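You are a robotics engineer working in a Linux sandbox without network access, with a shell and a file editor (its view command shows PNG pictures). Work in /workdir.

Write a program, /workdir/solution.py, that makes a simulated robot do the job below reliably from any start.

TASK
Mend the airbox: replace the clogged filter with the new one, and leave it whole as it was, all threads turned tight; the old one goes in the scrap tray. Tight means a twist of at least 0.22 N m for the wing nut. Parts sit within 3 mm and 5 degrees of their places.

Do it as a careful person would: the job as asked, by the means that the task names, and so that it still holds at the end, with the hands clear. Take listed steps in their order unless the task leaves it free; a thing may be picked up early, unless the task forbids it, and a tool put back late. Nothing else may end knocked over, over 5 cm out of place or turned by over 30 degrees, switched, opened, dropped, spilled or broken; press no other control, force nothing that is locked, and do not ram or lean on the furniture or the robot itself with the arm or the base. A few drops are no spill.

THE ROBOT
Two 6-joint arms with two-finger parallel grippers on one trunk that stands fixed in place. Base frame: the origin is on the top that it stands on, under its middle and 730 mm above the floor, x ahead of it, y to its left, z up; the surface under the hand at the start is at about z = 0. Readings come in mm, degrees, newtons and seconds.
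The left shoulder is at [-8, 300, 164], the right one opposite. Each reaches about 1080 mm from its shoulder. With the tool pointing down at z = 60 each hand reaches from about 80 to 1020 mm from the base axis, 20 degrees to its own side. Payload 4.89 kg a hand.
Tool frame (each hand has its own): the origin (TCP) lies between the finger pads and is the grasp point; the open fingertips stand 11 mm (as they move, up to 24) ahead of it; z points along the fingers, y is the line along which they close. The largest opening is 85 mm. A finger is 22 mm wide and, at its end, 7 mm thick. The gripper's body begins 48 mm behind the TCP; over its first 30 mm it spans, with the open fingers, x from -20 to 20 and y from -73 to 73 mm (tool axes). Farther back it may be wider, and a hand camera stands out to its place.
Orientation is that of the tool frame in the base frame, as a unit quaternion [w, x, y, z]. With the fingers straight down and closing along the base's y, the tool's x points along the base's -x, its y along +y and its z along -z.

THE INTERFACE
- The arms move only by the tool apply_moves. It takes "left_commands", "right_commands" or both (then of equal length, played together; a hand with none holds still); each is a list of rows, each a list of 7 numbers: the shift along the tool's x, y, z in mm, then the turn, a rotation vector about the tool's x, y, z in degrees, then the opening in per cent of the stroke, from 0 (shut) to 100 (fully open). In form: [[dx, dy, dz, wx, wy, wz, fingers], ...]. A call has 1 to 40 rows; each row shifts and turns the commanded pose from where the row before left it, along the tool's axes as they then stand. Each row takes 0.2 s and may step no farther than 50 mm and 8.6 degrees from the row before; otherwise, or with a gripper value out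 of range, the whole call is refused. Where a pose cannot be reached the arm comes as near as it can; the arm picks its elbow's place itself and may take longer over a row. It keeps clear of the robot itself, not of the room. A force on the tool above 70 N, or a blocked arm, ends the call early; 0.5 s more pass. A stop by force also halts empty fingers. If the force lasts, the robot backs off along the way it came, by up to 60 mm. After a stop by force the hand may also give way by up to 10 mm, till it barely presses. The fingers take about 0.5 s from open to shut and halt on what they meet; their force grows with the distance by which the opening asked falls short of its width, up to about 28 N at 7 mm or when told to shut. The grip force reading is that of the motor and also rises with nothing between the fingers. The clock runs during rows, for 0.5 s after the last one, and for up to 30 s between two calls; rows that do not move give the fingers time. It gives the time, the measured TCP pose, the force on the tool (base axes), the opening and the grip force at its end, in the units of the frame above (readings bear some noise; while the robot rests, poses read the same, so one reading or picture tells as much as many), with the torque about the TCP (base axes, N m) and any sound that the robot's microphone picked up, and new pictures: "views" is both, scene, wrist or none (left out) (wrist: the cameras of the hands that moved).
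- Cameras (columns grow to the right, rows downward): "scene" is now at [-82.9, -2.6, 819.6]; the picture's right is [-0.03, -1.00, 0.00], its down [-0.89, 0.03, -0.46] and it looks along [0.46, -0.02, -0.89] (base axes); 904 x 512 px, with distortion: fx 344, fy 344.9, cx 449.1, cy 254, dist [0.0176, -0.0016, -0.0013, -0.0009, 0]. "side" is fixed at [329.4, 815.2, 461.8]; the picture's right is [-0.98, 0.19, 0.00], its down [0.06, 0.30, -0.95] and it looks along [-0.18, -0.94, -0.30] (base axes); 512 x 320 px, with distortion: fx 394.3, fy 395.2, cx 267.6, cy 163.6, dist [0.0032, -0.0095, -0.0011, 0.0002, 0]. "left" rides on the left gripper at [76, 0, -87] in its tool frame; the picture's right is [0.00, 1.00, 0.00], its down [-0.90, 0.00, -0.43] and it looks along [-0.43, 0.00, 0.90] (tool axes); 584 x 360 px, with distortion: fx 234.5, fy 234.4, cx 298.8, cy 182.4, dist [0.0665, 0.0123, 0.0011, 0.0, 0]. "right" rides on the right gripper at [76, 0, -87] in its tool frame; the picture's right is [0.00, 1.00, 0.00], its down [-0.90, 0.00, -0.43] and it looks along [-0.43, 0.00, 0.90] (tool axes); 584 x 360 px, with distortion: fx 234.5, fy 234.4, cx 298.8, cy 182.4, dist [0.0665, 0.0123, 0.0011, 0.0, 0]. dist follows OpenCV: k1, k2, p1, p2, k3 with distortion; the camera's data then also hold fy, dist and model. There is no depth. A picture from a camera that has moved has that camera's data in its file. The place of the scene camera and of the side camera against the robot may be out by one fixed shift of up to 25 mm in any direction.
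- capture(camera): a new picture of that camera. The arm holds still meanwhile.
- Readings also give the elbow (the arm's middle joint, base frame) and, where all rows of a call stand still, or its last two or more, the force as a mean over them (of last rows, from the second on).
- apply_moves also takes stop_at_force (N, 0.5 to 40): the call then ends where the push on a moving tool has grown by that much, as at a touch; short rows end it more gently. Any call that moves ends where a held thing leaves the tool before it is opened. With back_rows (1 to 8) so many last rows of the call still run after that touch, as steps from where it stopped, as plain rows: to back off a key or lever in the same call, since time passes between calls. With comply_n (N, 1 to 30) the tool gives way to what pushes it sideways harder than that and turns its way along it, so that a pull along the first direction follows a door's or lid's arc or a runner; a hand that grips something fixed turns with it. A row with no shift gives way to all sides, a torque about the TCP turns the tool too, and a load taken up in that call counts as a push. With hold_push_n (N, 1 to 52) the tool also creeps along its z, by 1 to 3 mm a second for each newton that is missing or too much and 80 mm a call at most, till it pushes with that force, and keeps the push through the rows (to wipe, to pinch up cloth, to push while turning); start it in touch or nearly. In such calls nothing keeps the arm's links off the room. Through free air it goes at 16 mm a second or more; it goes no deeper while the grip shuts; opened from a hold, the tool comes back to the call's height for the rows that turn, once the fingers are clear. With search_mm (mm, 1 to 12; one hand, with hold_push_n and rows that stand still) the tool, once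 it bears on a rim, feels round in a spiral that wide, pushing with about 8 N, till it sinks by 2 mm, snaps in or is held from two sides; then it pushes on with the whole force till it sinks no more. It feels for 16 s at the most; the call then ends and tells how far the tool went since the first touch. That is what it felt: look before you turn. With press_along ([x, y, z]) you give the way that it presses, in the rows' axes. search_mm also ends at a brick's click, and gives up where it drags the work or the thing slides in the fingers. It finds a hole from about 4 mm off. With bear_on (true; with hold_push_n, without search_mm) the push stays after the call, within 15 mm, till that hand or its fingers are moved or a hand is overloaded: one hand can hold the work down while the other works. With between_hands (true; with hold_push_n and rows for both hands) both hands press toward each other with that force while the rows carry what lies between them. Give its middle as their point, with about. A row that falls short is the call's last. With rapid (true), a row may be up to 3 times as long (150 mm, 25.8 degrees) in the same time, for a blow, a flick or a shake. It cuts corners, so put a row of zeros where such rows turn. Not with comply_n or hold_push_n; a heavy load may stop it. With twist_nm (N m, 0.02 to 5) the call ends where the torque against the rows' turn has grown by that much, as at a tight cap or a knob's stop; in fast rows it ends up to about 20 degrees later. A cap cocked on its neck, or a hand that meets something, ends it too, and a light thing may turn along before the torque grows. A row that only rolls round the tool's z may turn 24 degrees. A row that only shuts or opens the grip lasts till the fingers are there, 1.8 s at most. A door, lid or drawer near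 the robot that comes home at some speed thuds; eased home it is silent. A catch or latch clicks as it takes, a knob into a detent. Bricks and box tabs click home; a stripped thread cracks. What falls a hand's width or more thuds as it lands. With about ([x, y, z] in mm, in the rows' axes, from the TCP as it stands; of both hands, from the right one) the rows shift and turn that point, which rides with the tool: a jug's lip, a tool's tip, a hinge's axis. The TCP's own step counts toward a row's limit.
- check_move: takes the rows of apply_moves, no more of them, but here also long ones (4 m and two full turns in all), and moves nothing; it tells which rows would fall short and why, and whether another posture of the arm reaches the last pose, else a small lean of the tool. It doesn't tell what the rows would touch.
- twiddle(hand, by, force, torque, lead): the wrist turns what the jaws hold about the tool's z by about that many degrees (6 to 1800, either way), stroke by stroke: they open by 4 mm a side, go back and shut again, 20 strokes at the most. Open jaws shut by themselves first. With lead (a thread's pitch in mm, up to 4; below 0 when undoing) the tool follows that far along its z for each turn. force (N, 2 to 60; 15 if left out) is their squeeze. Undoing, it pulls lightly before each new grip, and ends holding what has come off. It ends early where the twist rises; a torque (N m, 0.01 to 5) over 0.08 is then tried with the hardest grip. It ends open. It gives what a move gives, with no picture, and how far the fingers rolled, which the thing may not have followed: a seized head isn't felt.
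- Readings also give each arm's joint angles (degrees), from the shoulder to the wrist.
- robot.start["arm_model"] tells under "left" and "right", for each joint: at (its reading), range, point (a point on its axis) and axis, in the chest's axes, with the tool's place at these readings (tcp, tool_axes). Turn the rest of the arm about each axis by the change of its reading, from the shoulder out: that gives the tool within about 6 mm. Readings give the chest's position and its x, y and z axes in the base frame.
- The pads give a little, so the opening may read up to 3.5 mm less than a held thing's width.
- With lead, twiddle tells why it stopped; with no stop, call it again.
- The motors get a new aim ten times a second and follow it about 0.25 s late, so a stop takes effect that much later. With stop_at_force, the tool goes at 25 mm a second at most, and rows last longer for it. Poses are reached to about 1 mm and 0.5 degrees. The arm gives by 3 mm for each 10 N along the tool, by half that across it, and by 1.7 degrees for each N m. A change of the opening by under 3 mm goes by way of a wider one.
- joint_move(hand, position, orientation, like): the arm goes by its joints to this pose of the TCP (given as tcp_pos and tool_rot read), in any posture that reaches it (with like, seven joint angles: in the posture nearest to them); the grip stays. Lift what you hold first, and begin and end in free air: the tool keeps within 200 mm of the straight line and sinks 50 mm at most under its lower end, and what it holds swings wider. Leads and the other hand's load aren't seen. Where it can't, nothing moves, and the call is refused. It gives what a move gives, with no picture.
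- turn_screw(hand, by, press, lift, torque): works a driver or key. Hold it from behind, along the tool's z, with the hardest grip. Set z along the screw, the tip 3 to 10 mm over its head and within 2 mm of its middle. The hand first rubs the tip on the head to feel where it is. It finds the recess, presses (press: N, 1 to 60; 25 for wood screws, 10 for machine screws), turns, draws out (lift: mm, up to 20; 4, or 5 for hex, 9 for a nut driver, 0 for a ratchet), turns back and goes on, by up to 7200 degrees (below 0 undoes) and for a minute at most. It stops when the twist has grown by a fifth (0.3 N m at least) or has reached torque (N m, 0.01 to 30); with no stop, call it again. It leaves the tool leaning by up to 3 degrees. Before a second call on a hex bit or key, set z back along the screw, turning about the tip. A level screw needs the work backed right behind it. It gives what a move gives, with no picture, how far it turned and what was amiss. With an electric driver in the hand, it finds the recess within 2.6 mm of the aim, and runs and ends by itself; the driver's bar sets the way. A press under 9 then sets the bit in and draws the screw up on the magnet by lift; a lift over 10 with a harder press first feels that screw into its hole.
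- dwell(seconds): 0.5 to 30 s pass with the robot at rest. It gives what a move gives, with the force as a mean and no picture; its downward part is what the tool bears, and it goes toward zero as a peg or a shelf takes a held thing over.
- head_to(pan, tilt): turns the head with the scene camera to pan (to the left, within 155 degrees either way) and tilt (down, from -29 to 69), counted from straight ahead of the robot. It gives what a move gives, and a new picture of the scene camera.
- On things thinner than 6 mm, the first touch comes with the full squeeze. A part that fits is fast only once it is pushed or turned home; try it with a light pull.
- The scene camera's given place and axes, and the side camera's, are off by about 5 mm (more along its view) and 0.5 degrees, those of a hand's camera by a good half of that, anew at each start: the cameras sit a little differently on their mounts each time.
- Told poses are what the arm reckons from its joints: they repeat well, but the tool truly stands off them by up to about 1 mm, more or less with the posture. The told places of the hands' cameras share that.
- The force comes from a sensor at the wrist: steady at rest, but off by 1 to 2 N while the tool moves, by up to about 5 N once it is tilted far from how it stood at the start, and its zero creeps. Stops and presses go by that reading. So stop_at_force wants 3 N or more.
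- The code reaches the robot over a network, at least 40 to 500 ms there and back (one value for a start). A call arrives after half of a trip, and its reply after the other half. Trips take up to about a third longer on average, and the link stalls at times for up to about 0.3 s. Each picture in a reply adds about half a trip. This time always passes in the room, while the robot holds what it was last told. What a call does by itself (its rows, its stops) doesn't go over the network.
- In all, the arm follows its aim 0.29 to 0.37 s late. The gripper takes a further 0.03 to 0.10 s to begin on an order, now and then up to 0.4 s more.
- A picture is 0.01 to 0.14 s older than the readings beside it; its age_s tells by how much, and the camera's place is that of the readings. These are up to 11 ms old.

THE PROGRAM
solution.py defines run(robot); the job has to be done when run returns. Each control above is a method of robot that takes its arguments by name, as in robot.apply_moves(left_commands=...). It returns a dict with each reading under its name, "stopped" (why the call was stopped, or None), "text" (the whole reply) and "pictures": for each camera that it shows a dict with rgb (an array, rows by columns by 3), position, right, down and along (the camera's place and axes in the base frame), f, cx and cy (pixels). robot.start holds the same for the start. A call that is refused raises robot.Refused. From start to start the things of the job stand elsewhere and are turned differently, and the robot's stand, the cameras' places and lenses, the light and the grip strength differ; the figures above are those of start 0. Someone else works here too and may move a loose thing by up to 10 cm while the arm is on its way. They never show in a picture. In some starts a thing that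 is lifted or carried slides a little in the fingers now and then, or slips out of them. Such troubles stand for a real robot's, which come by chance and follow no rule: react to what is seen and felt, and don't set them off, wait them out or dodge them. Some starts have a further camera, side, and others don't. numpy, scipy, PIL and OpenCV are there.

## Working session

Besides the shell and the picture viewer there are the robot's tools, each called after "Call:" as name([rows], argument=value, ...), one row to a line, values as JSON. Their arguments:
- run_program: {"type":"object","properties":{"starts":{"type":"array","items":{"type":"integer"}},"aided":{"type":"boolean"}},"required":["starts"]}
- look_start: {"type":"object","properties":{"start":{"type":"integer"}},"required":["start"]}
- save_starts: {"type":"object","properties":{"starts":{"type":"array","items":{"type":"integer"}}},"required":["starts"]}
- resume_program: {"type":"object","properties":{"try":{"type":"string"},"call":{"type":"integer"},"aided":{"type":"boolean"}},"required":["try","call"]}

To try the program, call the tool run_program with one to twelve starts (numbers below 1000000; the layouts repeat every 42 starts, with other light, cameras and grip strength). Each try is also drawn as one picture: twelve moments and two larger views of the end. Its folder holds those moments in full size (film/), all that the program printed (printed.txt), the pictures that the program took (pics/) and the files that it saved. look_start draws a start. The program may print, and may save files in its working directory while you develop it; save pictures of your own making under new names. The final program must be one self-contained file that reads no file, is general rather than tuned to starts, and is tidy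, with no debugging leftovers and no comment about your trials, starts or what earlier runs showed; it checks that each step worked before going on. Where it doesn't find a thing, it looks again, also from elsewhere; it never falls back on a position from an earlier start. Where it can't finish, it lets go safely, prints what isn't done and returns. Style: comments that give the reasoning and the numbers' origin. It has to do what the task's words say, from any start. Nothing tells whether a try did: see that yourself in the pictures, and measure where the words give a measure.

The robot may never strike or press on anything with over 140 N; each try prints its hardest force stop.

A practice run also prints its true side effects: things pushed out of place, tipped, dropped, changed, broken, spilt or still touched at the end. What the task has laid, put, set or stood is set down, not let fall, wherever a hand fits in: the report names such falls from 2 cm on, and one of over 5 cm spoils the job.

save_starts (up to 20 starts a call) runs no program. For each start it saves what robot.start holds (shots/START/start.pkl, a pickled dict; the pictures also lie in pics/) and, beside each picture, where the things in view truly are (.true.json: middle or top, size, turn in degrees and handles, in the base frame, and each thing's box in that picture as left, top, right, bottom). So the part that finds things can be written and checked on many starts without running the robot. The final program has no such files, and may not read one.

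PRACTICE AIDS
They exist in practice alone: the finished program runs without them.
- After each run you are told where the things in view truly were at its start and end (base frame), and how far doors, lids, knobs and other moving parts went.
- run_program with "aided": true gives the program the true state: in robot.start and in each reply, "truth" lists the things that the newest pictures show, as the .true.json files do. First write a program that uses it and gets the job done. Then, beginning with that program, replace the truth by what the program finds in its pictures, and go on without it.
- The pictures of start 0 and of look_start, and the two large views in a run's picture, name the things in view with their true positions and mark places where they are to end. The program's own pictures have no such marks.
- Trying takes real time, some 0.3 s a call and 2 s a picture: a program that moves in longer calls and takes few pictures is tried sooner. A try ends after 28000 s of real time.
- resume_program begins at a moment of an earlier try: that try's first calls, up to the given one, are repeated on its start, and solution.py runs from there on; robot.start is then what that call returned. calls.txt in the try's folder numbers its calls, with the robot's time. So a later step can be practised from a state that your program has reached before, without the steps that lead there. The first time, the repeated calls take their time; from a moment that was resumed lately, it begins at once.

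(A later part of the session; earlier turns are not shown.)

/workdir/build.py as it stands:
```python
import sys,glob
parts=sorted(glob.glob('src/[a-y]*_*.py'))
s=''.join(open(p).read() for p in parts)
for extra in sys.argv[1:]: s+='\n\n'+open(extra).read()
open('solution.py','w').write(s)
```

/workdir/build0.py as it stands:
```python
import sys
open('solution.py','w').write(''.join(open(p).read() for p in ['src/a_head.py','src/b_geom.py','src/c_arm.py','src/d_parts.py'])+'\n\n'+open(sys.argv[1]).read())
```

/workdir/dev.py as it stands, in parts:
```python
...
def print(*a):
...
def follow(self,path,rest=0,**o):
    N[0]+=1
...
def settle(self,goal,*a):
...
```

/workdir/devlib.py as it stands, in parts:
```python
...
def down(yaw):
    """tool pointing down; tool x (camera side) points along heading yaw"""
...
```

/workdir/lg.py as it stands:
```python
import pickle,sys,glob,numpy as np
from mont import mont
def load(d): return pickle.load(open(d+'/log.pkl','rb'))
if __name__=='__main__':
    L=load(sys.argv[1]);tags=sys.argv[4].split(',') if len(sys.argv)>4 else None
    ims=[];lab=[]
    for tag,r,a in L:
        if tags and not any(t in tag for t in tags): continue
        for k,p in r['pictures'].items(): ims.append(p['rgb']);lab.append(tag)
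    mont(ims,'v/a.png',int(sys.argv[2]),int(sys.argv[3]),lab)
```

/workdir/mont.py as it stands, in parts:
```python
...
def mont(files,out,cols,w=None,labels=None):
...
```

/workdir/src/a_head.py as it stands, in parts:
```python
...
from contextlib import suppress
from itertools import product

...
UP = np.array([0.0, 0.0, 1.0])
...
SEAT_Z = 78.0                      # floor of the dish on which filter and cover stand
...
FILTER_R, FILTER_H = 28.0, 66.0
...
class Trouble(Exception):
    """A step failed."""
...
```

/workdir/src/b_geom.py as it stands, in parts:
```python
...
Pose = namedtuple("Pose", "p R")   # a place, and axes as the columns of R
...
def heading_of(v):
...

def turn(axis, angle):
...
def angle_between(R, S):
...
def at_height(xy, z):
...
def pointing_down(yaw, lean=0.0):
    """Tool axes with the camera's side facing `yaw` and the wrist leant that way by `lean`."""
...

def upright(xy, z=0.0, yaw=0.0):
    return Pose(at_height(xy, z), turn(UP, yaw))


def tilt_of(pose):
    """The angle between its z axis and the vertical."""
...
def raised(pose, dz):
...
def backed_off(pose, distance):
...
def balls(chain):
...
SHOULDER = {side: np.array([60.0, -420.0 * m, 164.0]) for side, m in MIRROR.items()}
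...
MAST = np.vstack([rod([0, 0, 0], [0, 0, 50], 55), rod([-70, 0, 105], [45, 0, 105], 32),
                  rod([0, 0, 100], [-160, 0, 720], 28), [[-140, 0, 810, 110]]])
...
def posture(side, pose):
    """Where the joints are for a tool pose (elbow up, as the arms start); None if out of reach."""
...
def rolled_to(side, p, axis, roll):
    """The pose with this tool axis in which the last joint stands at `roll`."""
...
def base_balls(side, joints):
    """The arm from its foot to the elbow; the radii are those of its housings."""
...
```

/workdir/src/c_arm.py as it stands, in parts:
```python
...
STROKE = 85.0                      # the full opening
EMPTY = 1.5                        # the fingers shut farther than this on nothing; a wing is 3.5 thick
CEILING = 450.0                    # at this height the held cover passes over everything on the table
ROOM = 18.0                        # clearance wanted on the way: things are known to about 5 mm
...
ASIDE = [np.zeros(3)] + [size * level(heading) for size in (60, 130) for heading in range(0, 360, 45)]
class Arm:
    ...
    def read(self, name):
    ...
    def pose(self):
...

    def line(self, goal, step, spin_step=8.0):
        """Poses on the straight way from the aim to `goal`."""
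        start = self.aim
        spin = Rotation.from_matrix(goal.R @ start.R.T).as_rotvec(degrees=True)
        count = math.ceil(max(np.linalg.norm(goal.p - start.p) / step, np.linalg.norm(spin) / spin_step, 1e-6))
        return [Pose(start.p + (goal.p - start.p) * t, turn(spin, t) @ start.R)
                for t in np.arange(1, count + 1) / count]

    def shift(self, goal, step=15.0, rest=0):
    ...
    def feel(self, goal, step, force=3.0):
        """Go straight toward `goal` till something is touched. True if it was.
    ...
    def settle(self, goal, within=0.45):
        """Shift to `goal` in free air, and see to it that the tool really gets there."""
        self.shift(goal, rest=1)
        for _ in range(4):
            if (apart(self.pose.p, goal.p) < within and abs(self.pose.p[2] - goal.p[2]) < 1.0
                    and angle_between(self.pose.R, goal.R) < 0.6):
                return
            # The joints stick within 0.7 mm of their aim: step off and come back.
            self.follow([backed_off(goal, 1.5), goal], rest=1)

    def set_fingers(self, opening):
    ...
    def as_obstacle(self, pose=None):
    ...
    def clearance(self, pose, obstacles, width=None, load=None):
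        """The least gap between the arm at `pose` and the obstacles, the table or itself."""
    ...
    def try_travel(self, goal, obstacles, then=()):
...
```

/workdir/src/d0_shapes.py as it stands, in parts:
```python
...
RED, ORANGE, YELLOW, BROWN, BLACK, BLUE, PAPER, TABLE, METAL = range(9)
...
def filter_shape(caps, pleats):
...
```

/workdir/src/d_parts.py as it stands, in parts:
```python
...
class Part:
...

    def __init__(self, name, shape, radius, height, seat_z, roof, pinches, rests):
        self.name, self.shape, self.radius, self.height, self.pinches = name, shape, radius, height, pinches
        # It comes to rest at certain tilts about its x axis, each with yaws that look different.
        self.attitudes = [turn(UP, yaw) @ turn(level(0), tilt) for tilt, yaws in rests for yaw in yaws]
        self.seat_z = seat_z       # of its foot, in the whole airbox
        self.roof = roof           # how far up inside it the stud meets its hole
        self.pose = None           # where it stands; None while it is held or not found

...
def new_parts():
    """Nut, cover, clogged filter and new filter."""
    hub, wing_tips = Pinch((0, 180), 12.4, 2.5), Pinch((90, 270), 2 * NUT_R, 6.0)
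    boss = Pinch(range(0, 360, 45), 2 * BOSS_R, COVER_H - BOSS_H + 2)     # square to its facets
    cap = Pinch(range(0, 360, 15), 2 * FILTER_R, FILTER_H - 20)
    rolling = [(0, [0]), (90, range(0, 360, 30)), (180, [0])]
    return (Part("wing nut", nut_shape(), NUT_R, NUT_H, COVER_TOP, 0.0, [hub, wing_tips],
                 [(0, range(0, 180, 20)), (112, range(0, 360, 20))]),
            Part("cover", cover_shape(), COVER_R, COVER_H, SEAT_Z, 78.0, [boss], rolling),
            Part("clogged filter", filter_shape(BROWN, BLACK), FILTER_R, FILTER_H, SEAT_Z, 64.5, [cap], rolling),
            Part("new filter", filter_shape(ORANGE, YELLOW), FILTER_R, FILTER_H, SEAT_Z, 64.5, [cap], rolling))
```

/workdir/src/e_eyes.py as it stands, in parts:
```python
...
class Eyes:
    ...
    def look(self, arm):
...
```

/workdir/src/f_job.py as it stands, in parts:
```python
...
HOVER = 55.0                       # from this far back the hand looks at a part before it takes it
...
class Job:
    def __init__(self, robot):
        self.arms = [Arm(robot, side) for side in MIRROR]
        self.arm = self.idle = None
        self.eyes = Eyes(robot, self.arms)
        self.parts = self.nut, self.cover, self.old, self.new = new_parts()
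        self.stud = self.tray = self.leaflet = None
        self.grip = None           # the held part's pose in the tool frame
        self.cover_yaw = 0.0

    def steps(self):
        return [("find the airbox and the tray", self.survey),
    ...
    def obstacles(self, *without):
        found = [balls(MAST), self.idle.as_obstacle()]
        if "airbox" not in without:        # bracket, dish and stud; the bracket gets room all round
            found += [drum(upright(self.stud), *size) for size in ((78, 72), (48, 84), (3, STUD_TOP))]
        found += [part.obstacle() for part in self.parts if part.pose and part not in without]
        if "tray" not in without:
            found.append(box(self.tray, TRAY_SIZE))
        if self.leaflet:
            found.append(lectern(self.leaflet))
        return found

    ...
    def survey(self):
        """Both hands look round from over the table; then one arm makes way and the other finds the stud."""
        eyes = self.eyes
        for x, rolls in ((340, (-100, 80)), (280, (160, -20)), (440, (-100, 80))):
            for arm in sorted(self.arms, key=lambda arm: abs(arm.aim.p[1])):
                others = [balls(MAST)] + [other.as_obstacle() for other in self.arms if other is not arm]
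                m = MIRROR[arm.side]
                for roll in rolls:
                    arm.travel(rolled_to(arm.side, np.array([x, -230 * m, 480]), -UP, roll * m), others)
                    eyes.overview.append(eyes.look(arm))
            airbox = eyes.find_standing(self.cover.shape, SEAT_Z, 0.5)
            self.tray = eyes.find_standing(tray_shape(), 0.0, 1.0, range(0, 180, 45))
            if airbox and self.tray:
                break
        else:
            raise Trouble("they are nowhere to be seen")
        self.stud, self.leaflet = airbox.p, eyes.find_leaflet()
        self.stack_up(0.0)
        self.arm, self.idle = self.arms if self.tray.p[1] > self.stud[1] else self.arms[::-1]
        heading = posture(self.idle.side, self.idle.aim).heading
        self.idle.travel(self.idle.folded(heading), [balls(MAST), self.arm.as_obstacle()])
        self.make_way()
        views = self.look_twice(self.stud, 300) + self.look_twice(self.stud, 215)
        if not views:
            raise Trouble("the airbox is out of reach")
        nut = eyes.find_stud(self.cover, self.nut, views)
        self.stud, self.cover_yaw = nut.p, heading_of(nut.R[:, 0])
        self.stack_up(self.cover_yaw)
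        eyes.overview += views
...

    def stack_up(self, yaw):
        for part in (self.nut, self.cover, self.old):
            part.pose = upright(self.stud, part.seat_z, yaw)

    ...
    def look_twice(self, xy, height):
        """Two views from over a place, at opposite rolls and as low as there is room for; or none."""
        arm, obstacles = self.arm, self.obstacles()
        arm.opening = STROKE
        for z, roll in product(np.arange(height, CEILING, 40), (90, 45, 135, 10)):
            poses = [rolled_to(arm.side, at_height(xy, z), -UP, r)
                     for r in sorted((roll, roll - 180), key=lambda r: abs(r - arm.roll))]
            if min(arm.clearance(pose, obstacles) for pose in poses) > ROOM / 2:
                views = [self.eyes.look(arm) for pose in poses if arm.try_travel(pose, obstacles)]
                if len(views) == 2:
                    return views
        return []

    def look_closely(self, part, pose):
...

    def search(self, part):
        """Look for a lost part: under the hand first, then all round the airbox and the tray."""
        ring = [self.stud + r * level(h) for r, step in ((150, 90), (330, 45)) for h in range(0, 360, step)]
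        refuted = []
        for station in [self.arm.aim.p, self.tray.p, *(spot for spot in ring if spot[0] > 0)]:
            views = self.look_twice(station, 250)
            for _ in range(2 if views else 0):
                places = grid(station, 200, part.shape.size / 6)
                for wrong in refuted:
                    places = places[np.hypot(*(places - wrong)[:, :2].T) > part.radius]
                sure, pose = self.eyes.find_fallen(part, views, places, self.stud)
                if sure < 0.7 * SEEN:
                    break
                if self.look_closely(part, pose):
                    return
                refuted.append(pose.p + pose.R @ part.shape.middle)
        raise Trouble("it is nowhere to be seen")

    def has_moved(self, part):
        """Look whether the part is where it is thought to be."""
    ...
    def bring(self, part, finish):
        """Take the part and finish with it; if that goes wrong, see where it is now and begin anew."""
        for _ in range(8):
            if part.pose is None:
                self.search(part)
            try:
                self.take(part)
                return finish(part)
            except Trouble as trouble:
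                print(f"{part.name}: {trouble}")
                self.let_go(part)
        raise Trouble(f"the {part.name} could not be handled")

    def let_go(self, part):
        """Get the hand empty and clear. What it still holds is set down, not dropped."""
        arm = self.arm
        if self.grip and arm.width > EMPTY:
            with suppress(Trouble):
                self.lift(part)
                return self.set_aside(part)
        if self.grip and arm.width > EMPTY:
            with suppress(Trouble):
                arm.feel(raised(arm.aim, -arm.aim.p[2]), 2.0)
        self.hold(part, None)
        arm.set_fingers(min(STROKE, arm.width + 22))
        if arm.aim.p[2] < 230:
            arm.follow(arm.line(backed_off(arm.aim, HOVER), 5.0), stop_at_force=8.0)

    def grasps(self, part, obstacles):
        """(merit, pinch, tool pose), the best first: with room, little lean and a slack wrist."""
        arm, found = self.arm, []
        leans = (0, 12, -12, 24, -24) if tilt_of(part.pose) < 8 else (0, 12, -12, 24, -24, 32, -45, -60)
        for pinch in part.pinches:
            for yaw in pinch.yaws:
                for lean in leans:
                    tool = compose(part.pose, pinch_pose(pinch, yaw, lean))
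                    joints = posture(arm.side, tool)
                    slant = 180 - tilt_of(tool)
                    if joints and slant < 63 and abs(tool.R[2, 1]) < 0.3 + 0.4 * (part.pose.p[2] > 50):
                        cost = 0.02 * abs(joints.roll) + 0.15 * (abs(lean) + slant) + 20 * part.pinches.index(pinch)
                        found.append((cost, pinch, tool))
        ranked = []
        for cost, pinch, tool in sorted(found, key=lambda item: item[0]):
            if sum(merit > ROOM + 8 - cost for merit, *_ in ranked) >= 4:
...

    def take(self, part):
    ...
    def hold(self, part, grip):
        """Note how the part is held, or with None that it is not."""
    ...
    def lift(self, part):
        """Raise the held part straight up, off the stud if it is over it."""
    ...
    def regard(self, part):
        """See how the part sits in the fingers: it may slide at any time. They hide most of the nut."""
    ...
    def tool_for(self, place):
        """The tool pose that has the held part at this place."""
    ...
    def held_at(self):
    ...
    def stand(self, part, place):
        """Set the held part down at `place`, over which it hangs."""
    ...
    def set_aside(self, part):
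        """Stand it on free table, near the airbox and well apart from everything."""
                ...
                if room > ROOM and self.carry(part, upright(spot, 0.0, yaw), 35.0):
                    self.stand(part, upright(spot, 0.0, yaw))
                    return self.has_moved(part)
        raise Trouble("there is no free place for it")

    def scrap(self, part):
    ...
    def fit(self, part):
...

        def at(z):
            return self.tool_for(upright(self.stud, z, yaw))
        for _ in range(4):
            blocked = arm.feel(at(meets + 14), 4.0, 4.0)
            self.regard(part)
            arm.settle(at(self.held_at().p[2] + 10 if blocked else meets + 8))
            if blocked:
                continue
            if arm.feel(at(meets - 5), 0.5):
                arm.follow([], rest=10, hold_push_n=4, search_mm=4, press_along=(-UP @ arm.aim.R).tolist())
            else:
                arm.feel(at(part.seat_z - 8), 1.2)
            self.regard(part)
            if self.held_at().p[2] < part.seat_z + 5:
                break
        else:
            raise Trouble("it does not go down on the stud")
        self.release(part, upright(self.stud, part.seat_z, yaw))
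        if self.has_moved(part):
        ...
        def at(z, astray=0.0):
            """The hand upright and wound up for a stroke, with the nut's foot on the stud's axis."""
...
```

```bash
cd /workdir && cat > t31.py <<'E'
from vt import *
L=load('runs/033_start16')
ims=[L[k][1]['pictures']['left']['rgb'] for k in (14,22,23,24,39)]+[load('runs/033_start23')[21+2][1]['pictures']['right']['rgb']]
mont([np.uint8(255*(i/255.)**.6) for i in ims],'v/a.png',2,876)
for k in (23,24,26,38,39): print(k,[ (t['name'],t.get('centre'),t.get('size')) for t in L[k][1]['truth'] if t['name']=='new filter'],L[k][2]['p'])
E
python3 t31.py
```

```text
23 [('new filter', [131.0, -100.0, 153.0], [53.0, 56.0, 66.0])] [129.87 -98.72 186.26]
24 [('new filter', [131.0, -101.0, 117.0], [53.0, 56.0, 66.0])] [130.05 -99.46 150.4 ]
26 [('new filter', [130.0, -101.0, 117.0], [53.0, 56.0, 66.0])] [129.73 -99.33 150.57]
38 [('new filter', [130.0, -100.0, 153.0], [53.0, 56.0, 66.0])] [129.95 -99.28 186.34]
39 [('new filter', [130.0, -100.0, 111.0], [53.0, 56.0, 66.0])] [130.22 -99.9  143.76]
```

View /workdir/v/a.png

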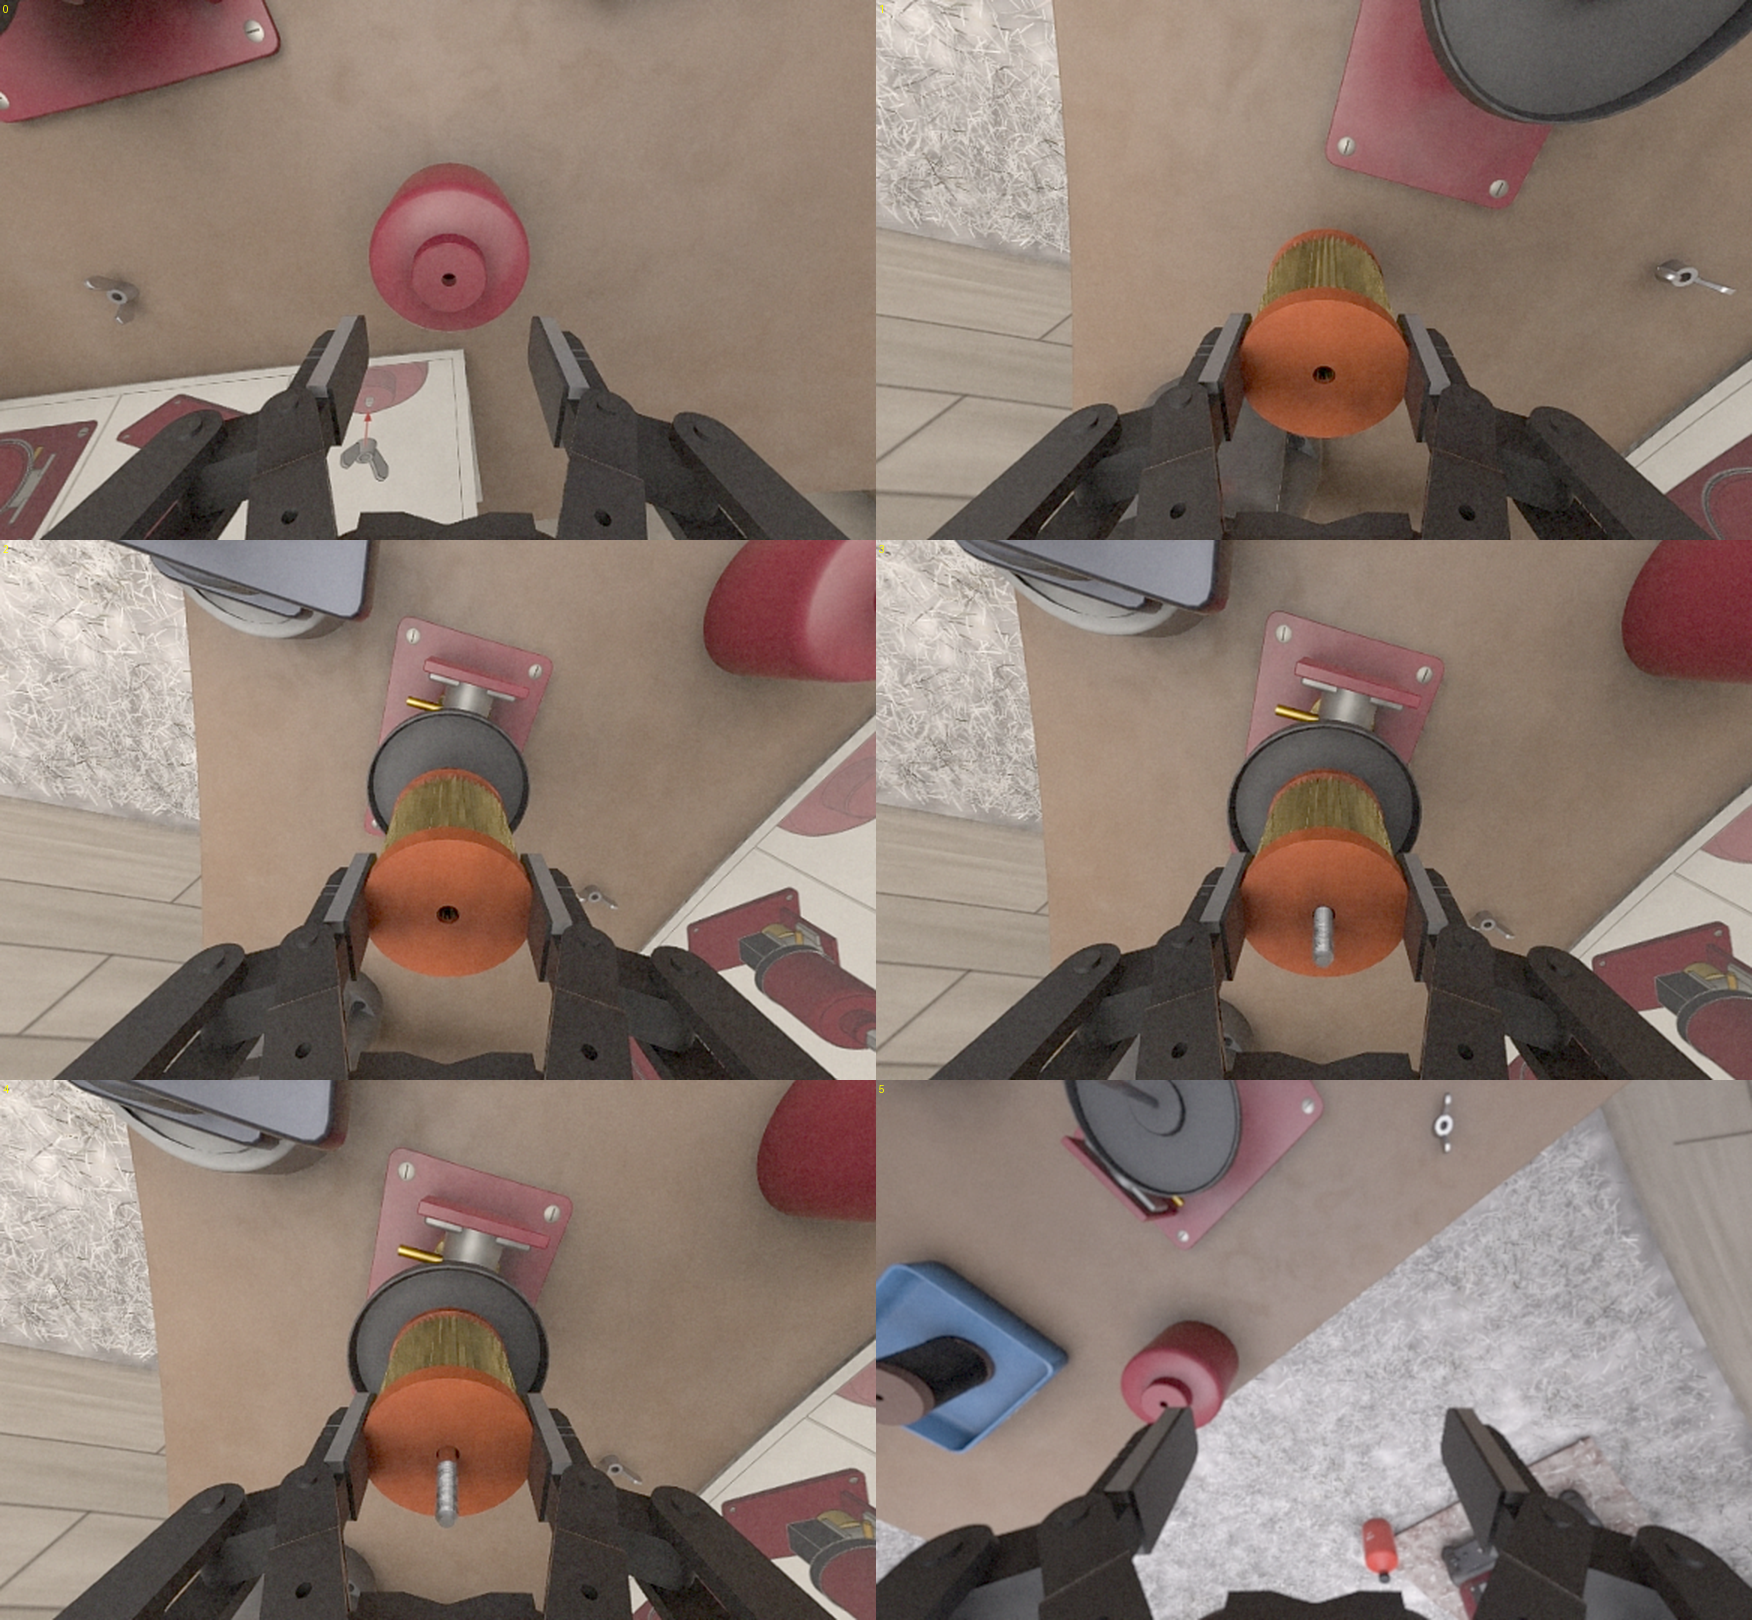

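```bash
cd /workdir && python3 - <<'E'
import re
def sub(path,a,b,n=1):
    s=open(path).read();assert s.count(a)>=1,(path,a);open(path,'w').write(s.replace(a,b) if n==0 else s.replace(a,b,n))
g='src/b_geom.py';c='src/c_arm.py';d='src/d_parts.py';f='src/f_job.py'
sub(g,'''def upright(xy, z=0.0''','''def between(a, b, t):
    spin = Rotation.from_matrix(b.R @ a.R.T).as_rotvec(degrees=True)
    return Pose(a.p + t * (b.p - a.p), turn(spin, t) @ a.R)


def upright(xy, z=0.0''')
sub(c,'''        start = self.aim
        spin = Rotation.from_matrix(goal.R @ start.R.T).as_rotvec(degrees=True)
        count = math.ceil(max(np.linalg.norm(goal.p - start.p) / step, np.linalg.norm(spin) / spin_step, 1e-6))
        return [Pose(start.p + (goal.p - start.p) * t, turn(spin, t) @ start.R)
                for t in np.arange(1, count + 1) / count]
''','''        start = self.aim
        count = math.ceil(max(np.linalg.norm(goal.p - start.p) / step, angle_between(start.R, goal.R) / 8.0, 1e-6))
        return [between(start, goal, t) for t in np.arange(1, count + 1) / count]
''')
sub(c,"def line(self, goal, step, spin_step=8.0):","def line(self, goal, step):")
sub(c,'''            # The joints stick within 0.7 mm of their aim: step off and come back.
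''','''            # Most of the error is a standing offset. The joints stick within 0.7 mm: step off and come back.
            self.aim = between(self.aim, self.pose, 0.7)
''')
sub(d,"def __init__(self, name, shape, radius, height, seat_z, roof, pinches, rests):","def __init__(self, name, shape, radius, height, seat_z, roof, pinches, rests, lean=None):")
sub(d,'''        self.pose = None           # where it stands''','''        self.lean = lean           # the hand's lean that its next step wants, if any
        self.pose = None           # where it stands''')
sub(d,"(112, range(0, 360, 20))]),","(112, range(0, 360, 20))], 0),")
sub(d,'''filter_shape(BROWN, BLACK), FILTER_R, FILTER_H, SEAT_Z, 64.5, [cap], rolling),''','''filter_shape(BROWN, BLACK), FILTER_R, FILTER_H, SEAT_Z, 64.5, [cap], rolling, 12),''')
sub(f,'''        self.cover_yaw = 0.0
''','''        self.cover_yaw = 0.0
        self.rear = None           # the x behind which the elbow must not swing
''')
sub(f,'''        found = [balls(MAST), self.idle.as_obstacle()]
''','''        found = [balls(MAST), self.idle.as_obstacle(), lambda P: P[:, 0] - self.rear]
''')
sub(f,'''        heading = posture(self.idle.side, self.idle.aim).heading
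''','''        self.limit_backswing()
        heading = posture(self.idle.side, self.idle.aim).heading
''')
sub(f,'''    def stack_up(self, yaw):''','''    def limit_backswing(self):
        """A wall or post may stand unseen behind the robot, so the elbow gets only the room that it needs.

        It swings farthest back over the tray; leaning the hand outward there saves 60 mm.
        """
        side = self.arm.side
        leant = pointing_down(heading_of(self.tray.p - SHOULDER[side]), self.old.lean)
        chain = base_balls(side, posture(side, Pose(at_height(self.tray.p, 130), leant)))
        self.rear = min((chain[:, 0] - chain[:, 3]).min(), -150) - ROOM - 8     # the shoulder itself needs 150

    def stack_up(self, yaw):''')
sub(f,'''        """Two views from over a place, at opposite rolls and as low as there is room for; or none."""
        arm, obstacles = self.arm, self.obstacles()
        arm.opening = STROKE
        for z, roll in product(np.arange(height, CEILING, 40), (90, 45, 135, 10)):
            poses = [rolled_to(arm.side, at_height(xy, z), -UP, r)
                     for r in sorted((roll, roll - 180), key=lambda r: abs(r - arm.roll))]
            if min(arm.clearance(pose, obstacles) for pose in poses) > ROOM / 2:
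                views = [self.eyes.look(arm) for pose in poses if arm.try_travel(pose, obstacles)]
                if len(views) == 2:
                    return views
        return []
''','''        """Two views from over a place, at opposite rolls and as near as there is room for; or none."""
        arm, obstacles = self.arm, self.obstacles()
        arm.opening = STROKE
        offsets = sorted((aside + rise * UP for aside in ASIDE for rise in np.arange(0, CEILING - height, 40)),
                         key=lambda offset: np.linalg.norm(offset * [1.5, 1.5, 1]))
        pairs = ([rolled_to(arm.side, at_height(xy, height) + offset, -UP, r)
                  for r in sorted((roll, roll - 180), key=lambda r: abs(r - arm.roll))]
                 for offset, roll in product(offsets, (90, 45, 135, 10)))
        roomy = (pair for pair in pairs if all(arm.clearance(pose, obstacles) > ROOM / 2 for pose in pair))
        for pair in islice(roomy, 6):
            views = [self.eyes.look(arm) for pose in pair if arm.try_travel(pose, obstacles)]
            if len(views) == 2:
                return views
        return []
''')
sub('src/a_head.py','from itertools import product','from itertools import islice, product')
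sub(f,'''    def search(self, part):
        """Look for a lost part: under the hand first, then all round the airbox and the tray."""''','''    def search(self, part, last_seen):
        """Look for a lost part: where it was last seen, then all round the airbox and the tray."""''')
sub(f,"for station in [self.arm.aim.p, self.tray.p,","for station in [last_seen, self.tray.p,")
sub(f,'''        for _ in range(8):
            if part.pose is None:
                self.search(part)
            try:
                self.take(part)
                return finish(part)
            except Trouble as trouble:
                print(f"{part.name}: {trouble}")
                self.let_go(part)
''','''        last_seen = self.stud
        for _ in range(8):
            if part.pose is None:
                self.search(part, last_seen)
            try:
                self.take(part)
                return finish(part)
            except Trouble as trouble:
                print(f"{part.name}: {trouble}")
                last_seen = self.let_go(part)
''')
sub(f,'''        """Get the hand empty and clear. What it still holds is set down, not dropped."""
        arm = self.arm
        if self.grip and arm.width > EMPTY:
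            with suppress(Trouble):
                self.lift(part)
                return self.set_aside(part)
        if self.grip and arm.width > EMPTY:
            with suppress(Trouble):
                arm.feel(raised(arm.aim, -arm.aim.p[2]), 2.0)
        self.hold(part, None)
        arm.set_fingers(min(STROKE, arm.width + 22))
        if arm.aim.p[2] < 230:
            arm.follow(arm.line(backed_off(arm.aim, HOVER), 5.0), stop_at_force=8.0)
''','''        """Get the hand empty and clear; what it still holds is set down. Tells where the part was last."""
        arm = self.arm
        if self.grip and arm.width > EMPTY:
            with suppress(Trouble):
                self.lift(part)
                self.set_aside(part)
                return part.pose.p
        if self.grip and arm.width > EMPTY:
            with suppress(Trouble):
                arm.feel(raised(arm.aim, -arm.aim.p[2]), 2.0)
        last_seen = (part.pose or arm.aim).p
        self.hold(part, None)
        arm.set_fingers(min(STROKE, arm.width + 22))
        if arm.aim.p[2] < 230:
            arm.follow(arm.line(backed_off(arm.aim, HOVER), 5.0), stop_at_force=8.0)
        return last_seen
''')
sub(f,'''                    self.stand(part, upright(spot, 0.0, yaw))
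                    return self.has_moved(part)
''','''                    self.stand(part, upright(spot, 0.0, yaw))
                    self.has_moved(part)
                    return
''')
sub(f,'''                        found.append((cost, pinch, tool))
''','''                        if part.lean is not None and tilt_of(part.pose) < 8:
                            cost += 3 * abs(lean - part.lean)
                        found.append((cost, pinch, tool))
''')
sub(f,'''        def at(z):
            return self.tool_for(upright(self.stud, z, yaw))
        for _ in range(4):
            blocked = arm.feel(at(meets + 14), 4.0, 4.0)
            self.regard(part)
            arm.settle(at(self.held_at().p[2] + 10 if blocked else meets + 8))
            if blocked:
                continue
            if arm.feel(at(meets - 5), 0.5):
                arm.follow([], rest=10, hold_push_n=4, search_mm=4, press_along=(-UP @ arm.aim.R).tolist())
            else:
                arm.feel(at(part.seat_z - 8), 1.2)
            self.regard(part)
            if self.held_at().p[2] < part.seat_z + 5:
                break
        else:
            raise Trouble("it does not go down on the stud")
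''','''        def at(z, along=0.0, across=0.0):
            """The part's hole on the stud's axis, and its foot swung so far along and across the pads."""
            R = turn(arm.aim.R[:, 1] * along - arm.aim.R[:, 0] * across, math.degrees(1 / part.roof)) @ turn(UP, yaw)
            return self.tool_for(Pose(at_height(self.stud, z + part.roof) - part.roof * R[:, 2], R))
        for _ in range(4):
            blocked = arm.feel(at(meets + 14), 4.0, 4.0)
            self.regard(part)
            arm.settle(at(self.held_at().p[2] + 10 if blocked else meets + 8))
            if blocked:
                continue
            if not arm.feel(at(meets - 5), 0.5):
                break
            arm.follow([], rest=10, hold_push_n=4, search_mm=4, press_along=(-UP @ arm.aim.R).tolist())
            self.regard(part)
            if self.held_at().p[2] < meets - 4:
                break
        else:
            raise Trouble("the stud does not find its hole")
        # The foot has 1 mm of play too, round the dish's boss or within its rim, which are 6 mm high.
        for swing in ((0, 0), (1.5, 0), (-1.5, 0), (0, 1.5), (0, -1.5), (3, 0), (-3, 0)):
            if any(swing):
                arm.shift(at(part.seat_z + 9, *swing), rest=1)
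            arm.feel(at(part.seat_z - 8, *swing), 1.2)
            self.regard(part)
            if self.held_at().p[2] < part.seat_z + 3:
                break
        else:
            raise Trouble("it does not go down on its seat")
''')
E
python3 build.py dev.py && python3 -c "import solution" ; rm -f out.txt; cat > t30.py <<'E'
from vt import *
for x in (340,280,440):
  for z in (480,):
    j=posture('right',Pose(np.array([x,-230,z]),pointing_down(0)));b=base_balls('right',j);k=(b[:,0]-b[:,3]).argmin();print(x,b[k,0]-b[k,3],b[k,1])
E
python3 t30.py
```

```text
340 -176.97932391668962 -300.3738331020901
280 -224.59574802443368 -318.2358116052413
440 -88.50031819846004 -280.60465883618997
```

```bash
cd /workdir && sed -i 's/(280, (160, -20))/(320, (160, -20))/' src/f_job.py && python3 build.py dev.py
```

```text
(no output)
```

Call:
run_program(starts=[16,23,27,59,46,47,49,52,53,70,79,81], aided=true)

```text
start 16: the program ran to its end; ended at 533 s after 256 calls; force stops 0; side effects: filter new on the floor; picture: runs/034_start16/film.png
truly, at the start (base frame, mm): new filter middle [80.0, -276.0, 33.0], turned 92.0 degrees; airbox cover middle [130.0, -100.0, 121.0], turned -90.0 degrees; wing nut middle [130.0, -100.0, 174.0], turned -90.0 degrees; scrap tray top [140.0, 230.0, 4.0], turned -90.0 degrees; leaflet middle [475.0, -191.0, 133.0], turned -98.0 degrees
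truly, at the end (base frame, mm): new filter middle [-373.0, -200.0, -703.0], turned 80.0 degrees; airbox cover middle [307.0, 46.0, 43.0], turned -60.0 degrees; wing nut middle [296.0, -195.0, 10.0], turned 180.0 degrees; clogged filter middle [142.0, 231.0, 37.0], turned 89.0 degrees; scrap tray top [140.0, 230.0, 4.0], turned -90.0 degrees; leaflet middle [475.0, -191.0, 133.0], turned -98.0 degrees
wing nut: it slipped out of the fingers
new filter: it slipped out of the fingers
Stopped: it is nowhere to be seen. Not done: fit the new filter; fit the cover; screw the wing nut on tight

start 23: the program ran to its end; ended at 654 s after 338 calls; force stops 0; side effects: none; picture: runs/034_start23/film.png
truly, at the start (base frame, mm): new filter middle [51.0, 213.0, 33.0], turned -18.0 degrees; airbox cover middle [170.0, 100.0, 121.0], turned 90.0 degrees; wing nut middle [170.0, 100.0, 174.0], turned 90.0 degrees; scrap tray top [160.0, -230.0, 4.0], turned 90.0 degrees
truly, at the end (base frame, mm): new filter middle [170.0, 100.0, 111.0], turned -47.0 degrees; airbox cover middle [170.0, 100.0, 121.0], turned 90.0 degrees; wing nut middle [170.0, 100.0, 173.0], turned -144.0 degrees; clogged filter middle [161.0, -232.0, 37.0], turned -60.0 degrees; scrap tray top [160.0, -230.0, 4.0], turned 90.0 degrees; leaflet middle [-175.0, 80.0, 133.0], turned 90.0 degrees; scrap tray middle [160.0, -230.0, 15.0], turned 90.0 degrees
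wing nut: it is no longer there
The airbox is mended.

start 27: the program ran to its end; ended at 548 s after 249 calls; force stops 0; side effects: none; picture: runs/034_start27/film.png
truly, at the start (base frame, mm): new filter middle [132.0, -289.0, 33.0], turned 101.0 degrees; airbox cover middle [130.0, -100.0, 121.0], turned -90.0 degrees; wing nut middle [130.0, -100.0, 174.0], turned -90.0 degrees; scrap tray top [140.0, 230.0, 4.0], turned -90.0 degrees; leaflet middle [375.0, 20.0, 133.0], turned -100.0 degrees
truly, at the end (base frame, mm): new filter middle [132.0, -289.0, 33.0], turned 101.0 degrees; airbox cover middle [366.0, -300.0, 43.0], turned -30.0 degrees; wing nut middle [195.0, 79.0, 10.0], turned -60.0 degrees; clogged filter middle [85.0, 40.0, 27.0], turned -117.0 degrees; scrap tray top [140.0, 230.0, 4.0], turned -90.0 degrees; scrap tray middle [140.0, 230.0, 15.0], turned -90.0 degrees; leaflet middle [375.0, 20.0, 133.0], turned -100.0 degrees
clogged filter: it slipped out of the fingers
clogged filter: there is no way to it
clogged filter: there is no way to it
clogged filter: there is no way to it
clogged filter: there is no way to it
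clogged filter: there is no way to it
clogged filter: there is no way to it
clogged filter: there is no way to it
Stopped: the clogged filter could not be handled. Not done: put the clogged filter in the tray; fit the new filter; fit the cover; screw the wing nut on tight

start 59: the program ran to its end; ended at 602 s after 324 calls; force stops 0; side effects: none; picture: runs/034_start59/film.png
truly, at the start (base frame, mm): new filter middle [381.0, 193.0, 33.0], turned 7.0 degrees; airbox cover middle [370.0, 0.0, 121.0], turned 90.0 degrees; wing nut middle [370.0, 0.0, 174.0], turned 90.0 degrees; scrap tray top [360.0, -330.0, 4.0], turned 90.0 degrees; scrap tray middle [360.0, -330.0, 15.0], turned 90.0 degrees; leaflet middle [171.0, 83.0, 133.0], turned 87.0 degrees
truly, at the end (base frame, mm): new filter middle [370.0, 0.0, 111.0], turned 6.0 degrees; airbox cover middle [370.0, 0.0, 121.0], turned 90.0 degrees; wing nut middle [370.0, 0.0, 173.0], turned -167.0 degrees; clogged filter middle [361.0, -330.0, 37.0], turned -29.0 degrees; scrap tray top [360.0, -330.0, 4.0], turned 90.0 degrees; leaflet middle [171.0, 83.0, 133.0], turned 87.0 degrees; scrap tray middle [360.0, -330.0, 15.0], turned 90.0 degrees
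wing nut: it is no longer there
The airbox is mended.

start 46: the program ran to its end; ended at 627 s after 294 calls; force stops 0; side effects: none; picture: runs/034_start46/film.png
truly, at the start (base frame, mm): new filter middle [177.0, -366.0, 33.0], turned 10.0 degrees; airbox cover middle [130.0, -100.0, 121.0], turned -90.0 degrees; wing nut middle [130.0, -100.0, 174.0], turned -90.0 degrees; scrap tray top [140.0, 230.0, 4.0], turned -90.0 degrees; leaflet middle [447.0, -93.0, 133.0], turned -75.0 degrees
truly, at the end (base frame, mm): airbox cover middle [130.0, -100.0, 121.0], turned -90.0 degrees; wing nut middle [130.0, -100.0, 173.0], turned 85.0 degrees; clogged filter middle [138.0, 228.0, 37.0], turned 89.0 degrees; scrap tray top [140.0, 230.0, 4.0], turned -90.0 degrees; leaflet middle [447.0, -93.0, 133.0], turned -75.0 degrees; scrap tray middle [140.0, 230.0, 15.0], turned -90.0 degrees
The airbox is mended.

start 47: the program ran to its end; ended at 725 s after 382 calls; force stops 0; side effects: none; picture: runs/034_start47/film.png
truly, at the start (base frame, mm): new filter middle [158.0, -230.0, 33.0], turned -55.0 degrees; airbox cover middle [130.0, -100.0, 121.0], turned -90.0 degrees; wing nut middle [130.0, -100.0, 174.0], turned -90.0 degrees; scrap tray top [140.0, 230.0, 4.0], turned -90.0 degrees; leaflet middle [488.0, -111.0, 133.0], turned -102.0 degrees
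truly, at the end (base frame, mm): new filter middle [130.0, -100.0, 111.0], turned -24.0 degrees; airbox cover middle [130.0, -100.0, 121.0], turned -60.0 degrees; wing nut middle [130.0, -100.0, 173.0], turned -94.0 degrees; clogged filter middle [147.0, 227.0, 37.0], turned 27.0 degrees; scrap tray top [140.0, 230.0, 4.0], turned -90.0 degrees; leaflet middle [488.0, -111.0, 133.0], turned -102.0 degrees; scrap tray middle [140.0, 230.0, 15.0], turned -90.0 degrees
clogged filter: it slipped out of the fingers
new filter: it slipped out of the fingers
cover: it slipped out of the fingers
The airbox is mended.

start 49: the program ran to its end; ended at 578 s after 297 calls; force stops 0; side effects: none; picture: runs/034_start49/film.png
truly, at the start (base frame, mm): new filter middle [288.0, -202.0, 33.0], turned 63.0 degrees; airbox cover middle [130.0, -100.0, 121.0], turned -90.0 degrees; wing nut middle [130.0, -100.0, 174.0], turned -90.0 degrees; scrap tray top [140.0, 230.0, 4.0], turned -90.0 degrees; leaflet middle [477.0, -33.0, 133.0], turned -79.0 degrees
truly, at the end (base frame, mm): new filter middle [130.0, -100.0, 111.0], turned 63.0 degrees; airbox cover middle [131.0, -101.0, 121.0], turned -90.0 degrees; wing nut middle [130.0, -100.0, 173.0], turned 85.0 degrees; clogged filter middle [142.0, 231.0, 37.0], turned 59.0 degrees; scrap tray top [140.0, 230.0, 4.0], turned -90.0 degrees; leaflet middle [477.0, -33.0, 133.0], turned -79.0 degrees; scrap tray middle [140.0, 230.0, 15.0], turned -90.0 degrees
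The airbox is mended.

start 52: the program ran to its end; ended at 633 s after 312 calls; force stops 0; side effects: none; picture: runs/034_start52/film.png
truly, at the start (base frame, mm): new filter middle [159.0, -280.0, 33.0], turned 37.0 degrees; airbox cover middle [130.0, -100.0, 121.0], turned -90.0 degrees; wing nut middle [130.0, -100.0, 174.0], turned -90.0 degrees; scrap tray top [140.0, 230.0, 4.0], turned -90.0 degrees; leaflet middle [388.0, 7.0, 133.0], turned -87.0 degrees
truly, at the end (base frame, mm): new filter middle [130.0, -101.0, 111.0], turned 38.0 degrees; airbox cover middle [129.0, -100.0, 121.0], turned -91.0 degrees; wing nut middle [130.0, -100.0, 173.0], turned 83.0 degrees; clogged filter middle [143.0, 229.0, 37.0], turned 89.0 degrees; scrap tray top [140.0, 230.0, 4.0], turned -90.0 degrees; leaflet middle [388.0, 7.0, 133.0], turned -87.0 degrees; scrap tray middle [140.0, 230.0, 15.0], turned -90.0 degrees
The airbox is mended.

start 53: the program ran to its end; ended at 577 s after 288 calls; force stops 0; side effects: none; picture: runs/034_start53/film.png
truly, at the start (base frame, mm): new filter middle [91.0, -274.0, 33.0], turned -72.0 degrees; airbox cover middle [130.0, -100.0, 121.0], turned -90.0 degrees; wing nut middle [130.0, -100.0, 174.0], turned -90.0 degrees; scrap tray top [140.0, 230.0, 4.0], turned -90.0 degrees; leaflet middle [408.0, -91.0, 133.0], turned -73.0 degrees
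truly, at the end (base frame, mm): new filter middle [130.0, -100.0, 111.0], turned -72.0 degrees; airbox cover middle [130.0, -100.0, 121.0], turned -90.0 degrees; wing nut middle [130.0, -100.0, 173.0], turned -100.0 degrees; clogged filter middle [145.0, 228.0, 37.0], turned 59.0 degrees; scrap tray top [140.0, 230.0, 4.0], turned -90.0 degrees; leaflet middle [408.0, -91.0, 133.0], turned -73.0 degrees; scrap tray middle [140.0, 230.0, 15.0], turned -90.0 degrees
The airbox is mended.

start 70: the program ran to its end; ended at 608 s after 314 calls; force stops 0; side effects: none; picture: runs/034_start70/film.png
truly, at the start (base frame, mm): new filter middle [149.0, 219.0, 33.0], turned 15.0 degrees; airbox cover middle [170.0, 100.0, 121.0], turned 90.0 degrees; wing nut middle [170.0, 100.0, 174.0], turned 90.0 degrees; scrap tray top [160.0, -230.0, 4.0], turned 90.0 degrees
truly, at the end (base frame, mm): new filter middle [170.0, 100.0, 111.0], turned 15.0 degrees; airbox cover middle [170.0, 99.0, 121.0], turned 90.0 degrees; wing nut middle [170.0, 100.0, 173.0], turned -142.0 degrees; clogged filter middle [160.0, -227.0, 37.0], turned -60.0 degrees; scrap tray top [160.0, -230.0, 4.0], turned 90.0 degrees; leaflet middle [-190.0, 73.0, 133.0], turned 92.0 degrees; scrap tray middle [160.0, -230.0, 15.0], turned 90.0 degrees
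wing nut: it is no longer there
The airbox is mended.

start 79: the program ran to its end; ended at 646 s after 311 calls; force stops 0; side effects: none; picture: runs/034_start79/film.png
truly, at the start (base frame, mm): new filter middle [506.0, -3.0, 33.0], turned 179.0 degrees; airbox cover middle [370.0, 0.0, 121.0], turned 90.0 degrees; wing nut middle [370.0, 0.0, 174.0], turned 90.0 degrees; scrap tray top [360.0, -330.0, 4.0], turned 90.0 degrees; leaflet middle [173.0, 71.0, 133.0], turned 90.0 degrees; scrap tray middle [360.0, -330.0, 15.0], turned 90.0 degrees
truly, at the end (base frame, mm): new filter middle [370.0, -1.0, 111.0], turned 179.0 degrees; airbox cover middle [371.0, 0.0, 121.0], turned 90.0 degrees; wing nut middle [370.0, 0.0, 173.0], turned 11.0 degrees; clogged filter middle [358.0, -330.0, 37.0], turned -26.0 degrees; scrap tray top [360.0, -330.0, 4.0], turned 90.0 degrees; leaflet middle [173.0, 71.0, 133.0], turned 90.0 degrees; scrap tray middle [360.0, -330.0, 15.0], turned 90.0 degrees
The airbox is mended.

start 81: the program ran to its end; ended at 513 s after 262 calls; force stops 0; side effects: cleaner cover on the floor; picture: runs/034_start81/film.png
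truly, at the start (base frame, mm): new filter middle [242.0, 292.0, 33.0], turned -179.0 degrees; airbox cover middle [170.0, 100.0, 121.0], turned 90.0 degrees; wing nut middle [170.0, 100.0, 174.0], turned 90.0 degrees; scrap tray top [160.0, -230.0, 4.0], turned 90.0 degrees
truly, at the end (base frame, mm): new filter middle [170.0, 101.0, 111.0], turned -174.0 degrees; airbox cover middle [-2090.0, -876.0, -686.0], turned -3.0 degrees; wing nut middle [105.0, -79.0, 10.0], turned 150.0 degrees; clogged filter middle [162.0, -230.0, 37.0], turned -60.0 degrees; scrap tray top [160.0, -230.0, 4.0], turned 90.0 degrees; scrap tray middle [160.0, -230.0, 15.0], turned 90.0 degrees
cover: it slipped out of the fingers
Stopped: it is nowhere to be seen. Not done: fit the cover; screw the wing nut on tight
```

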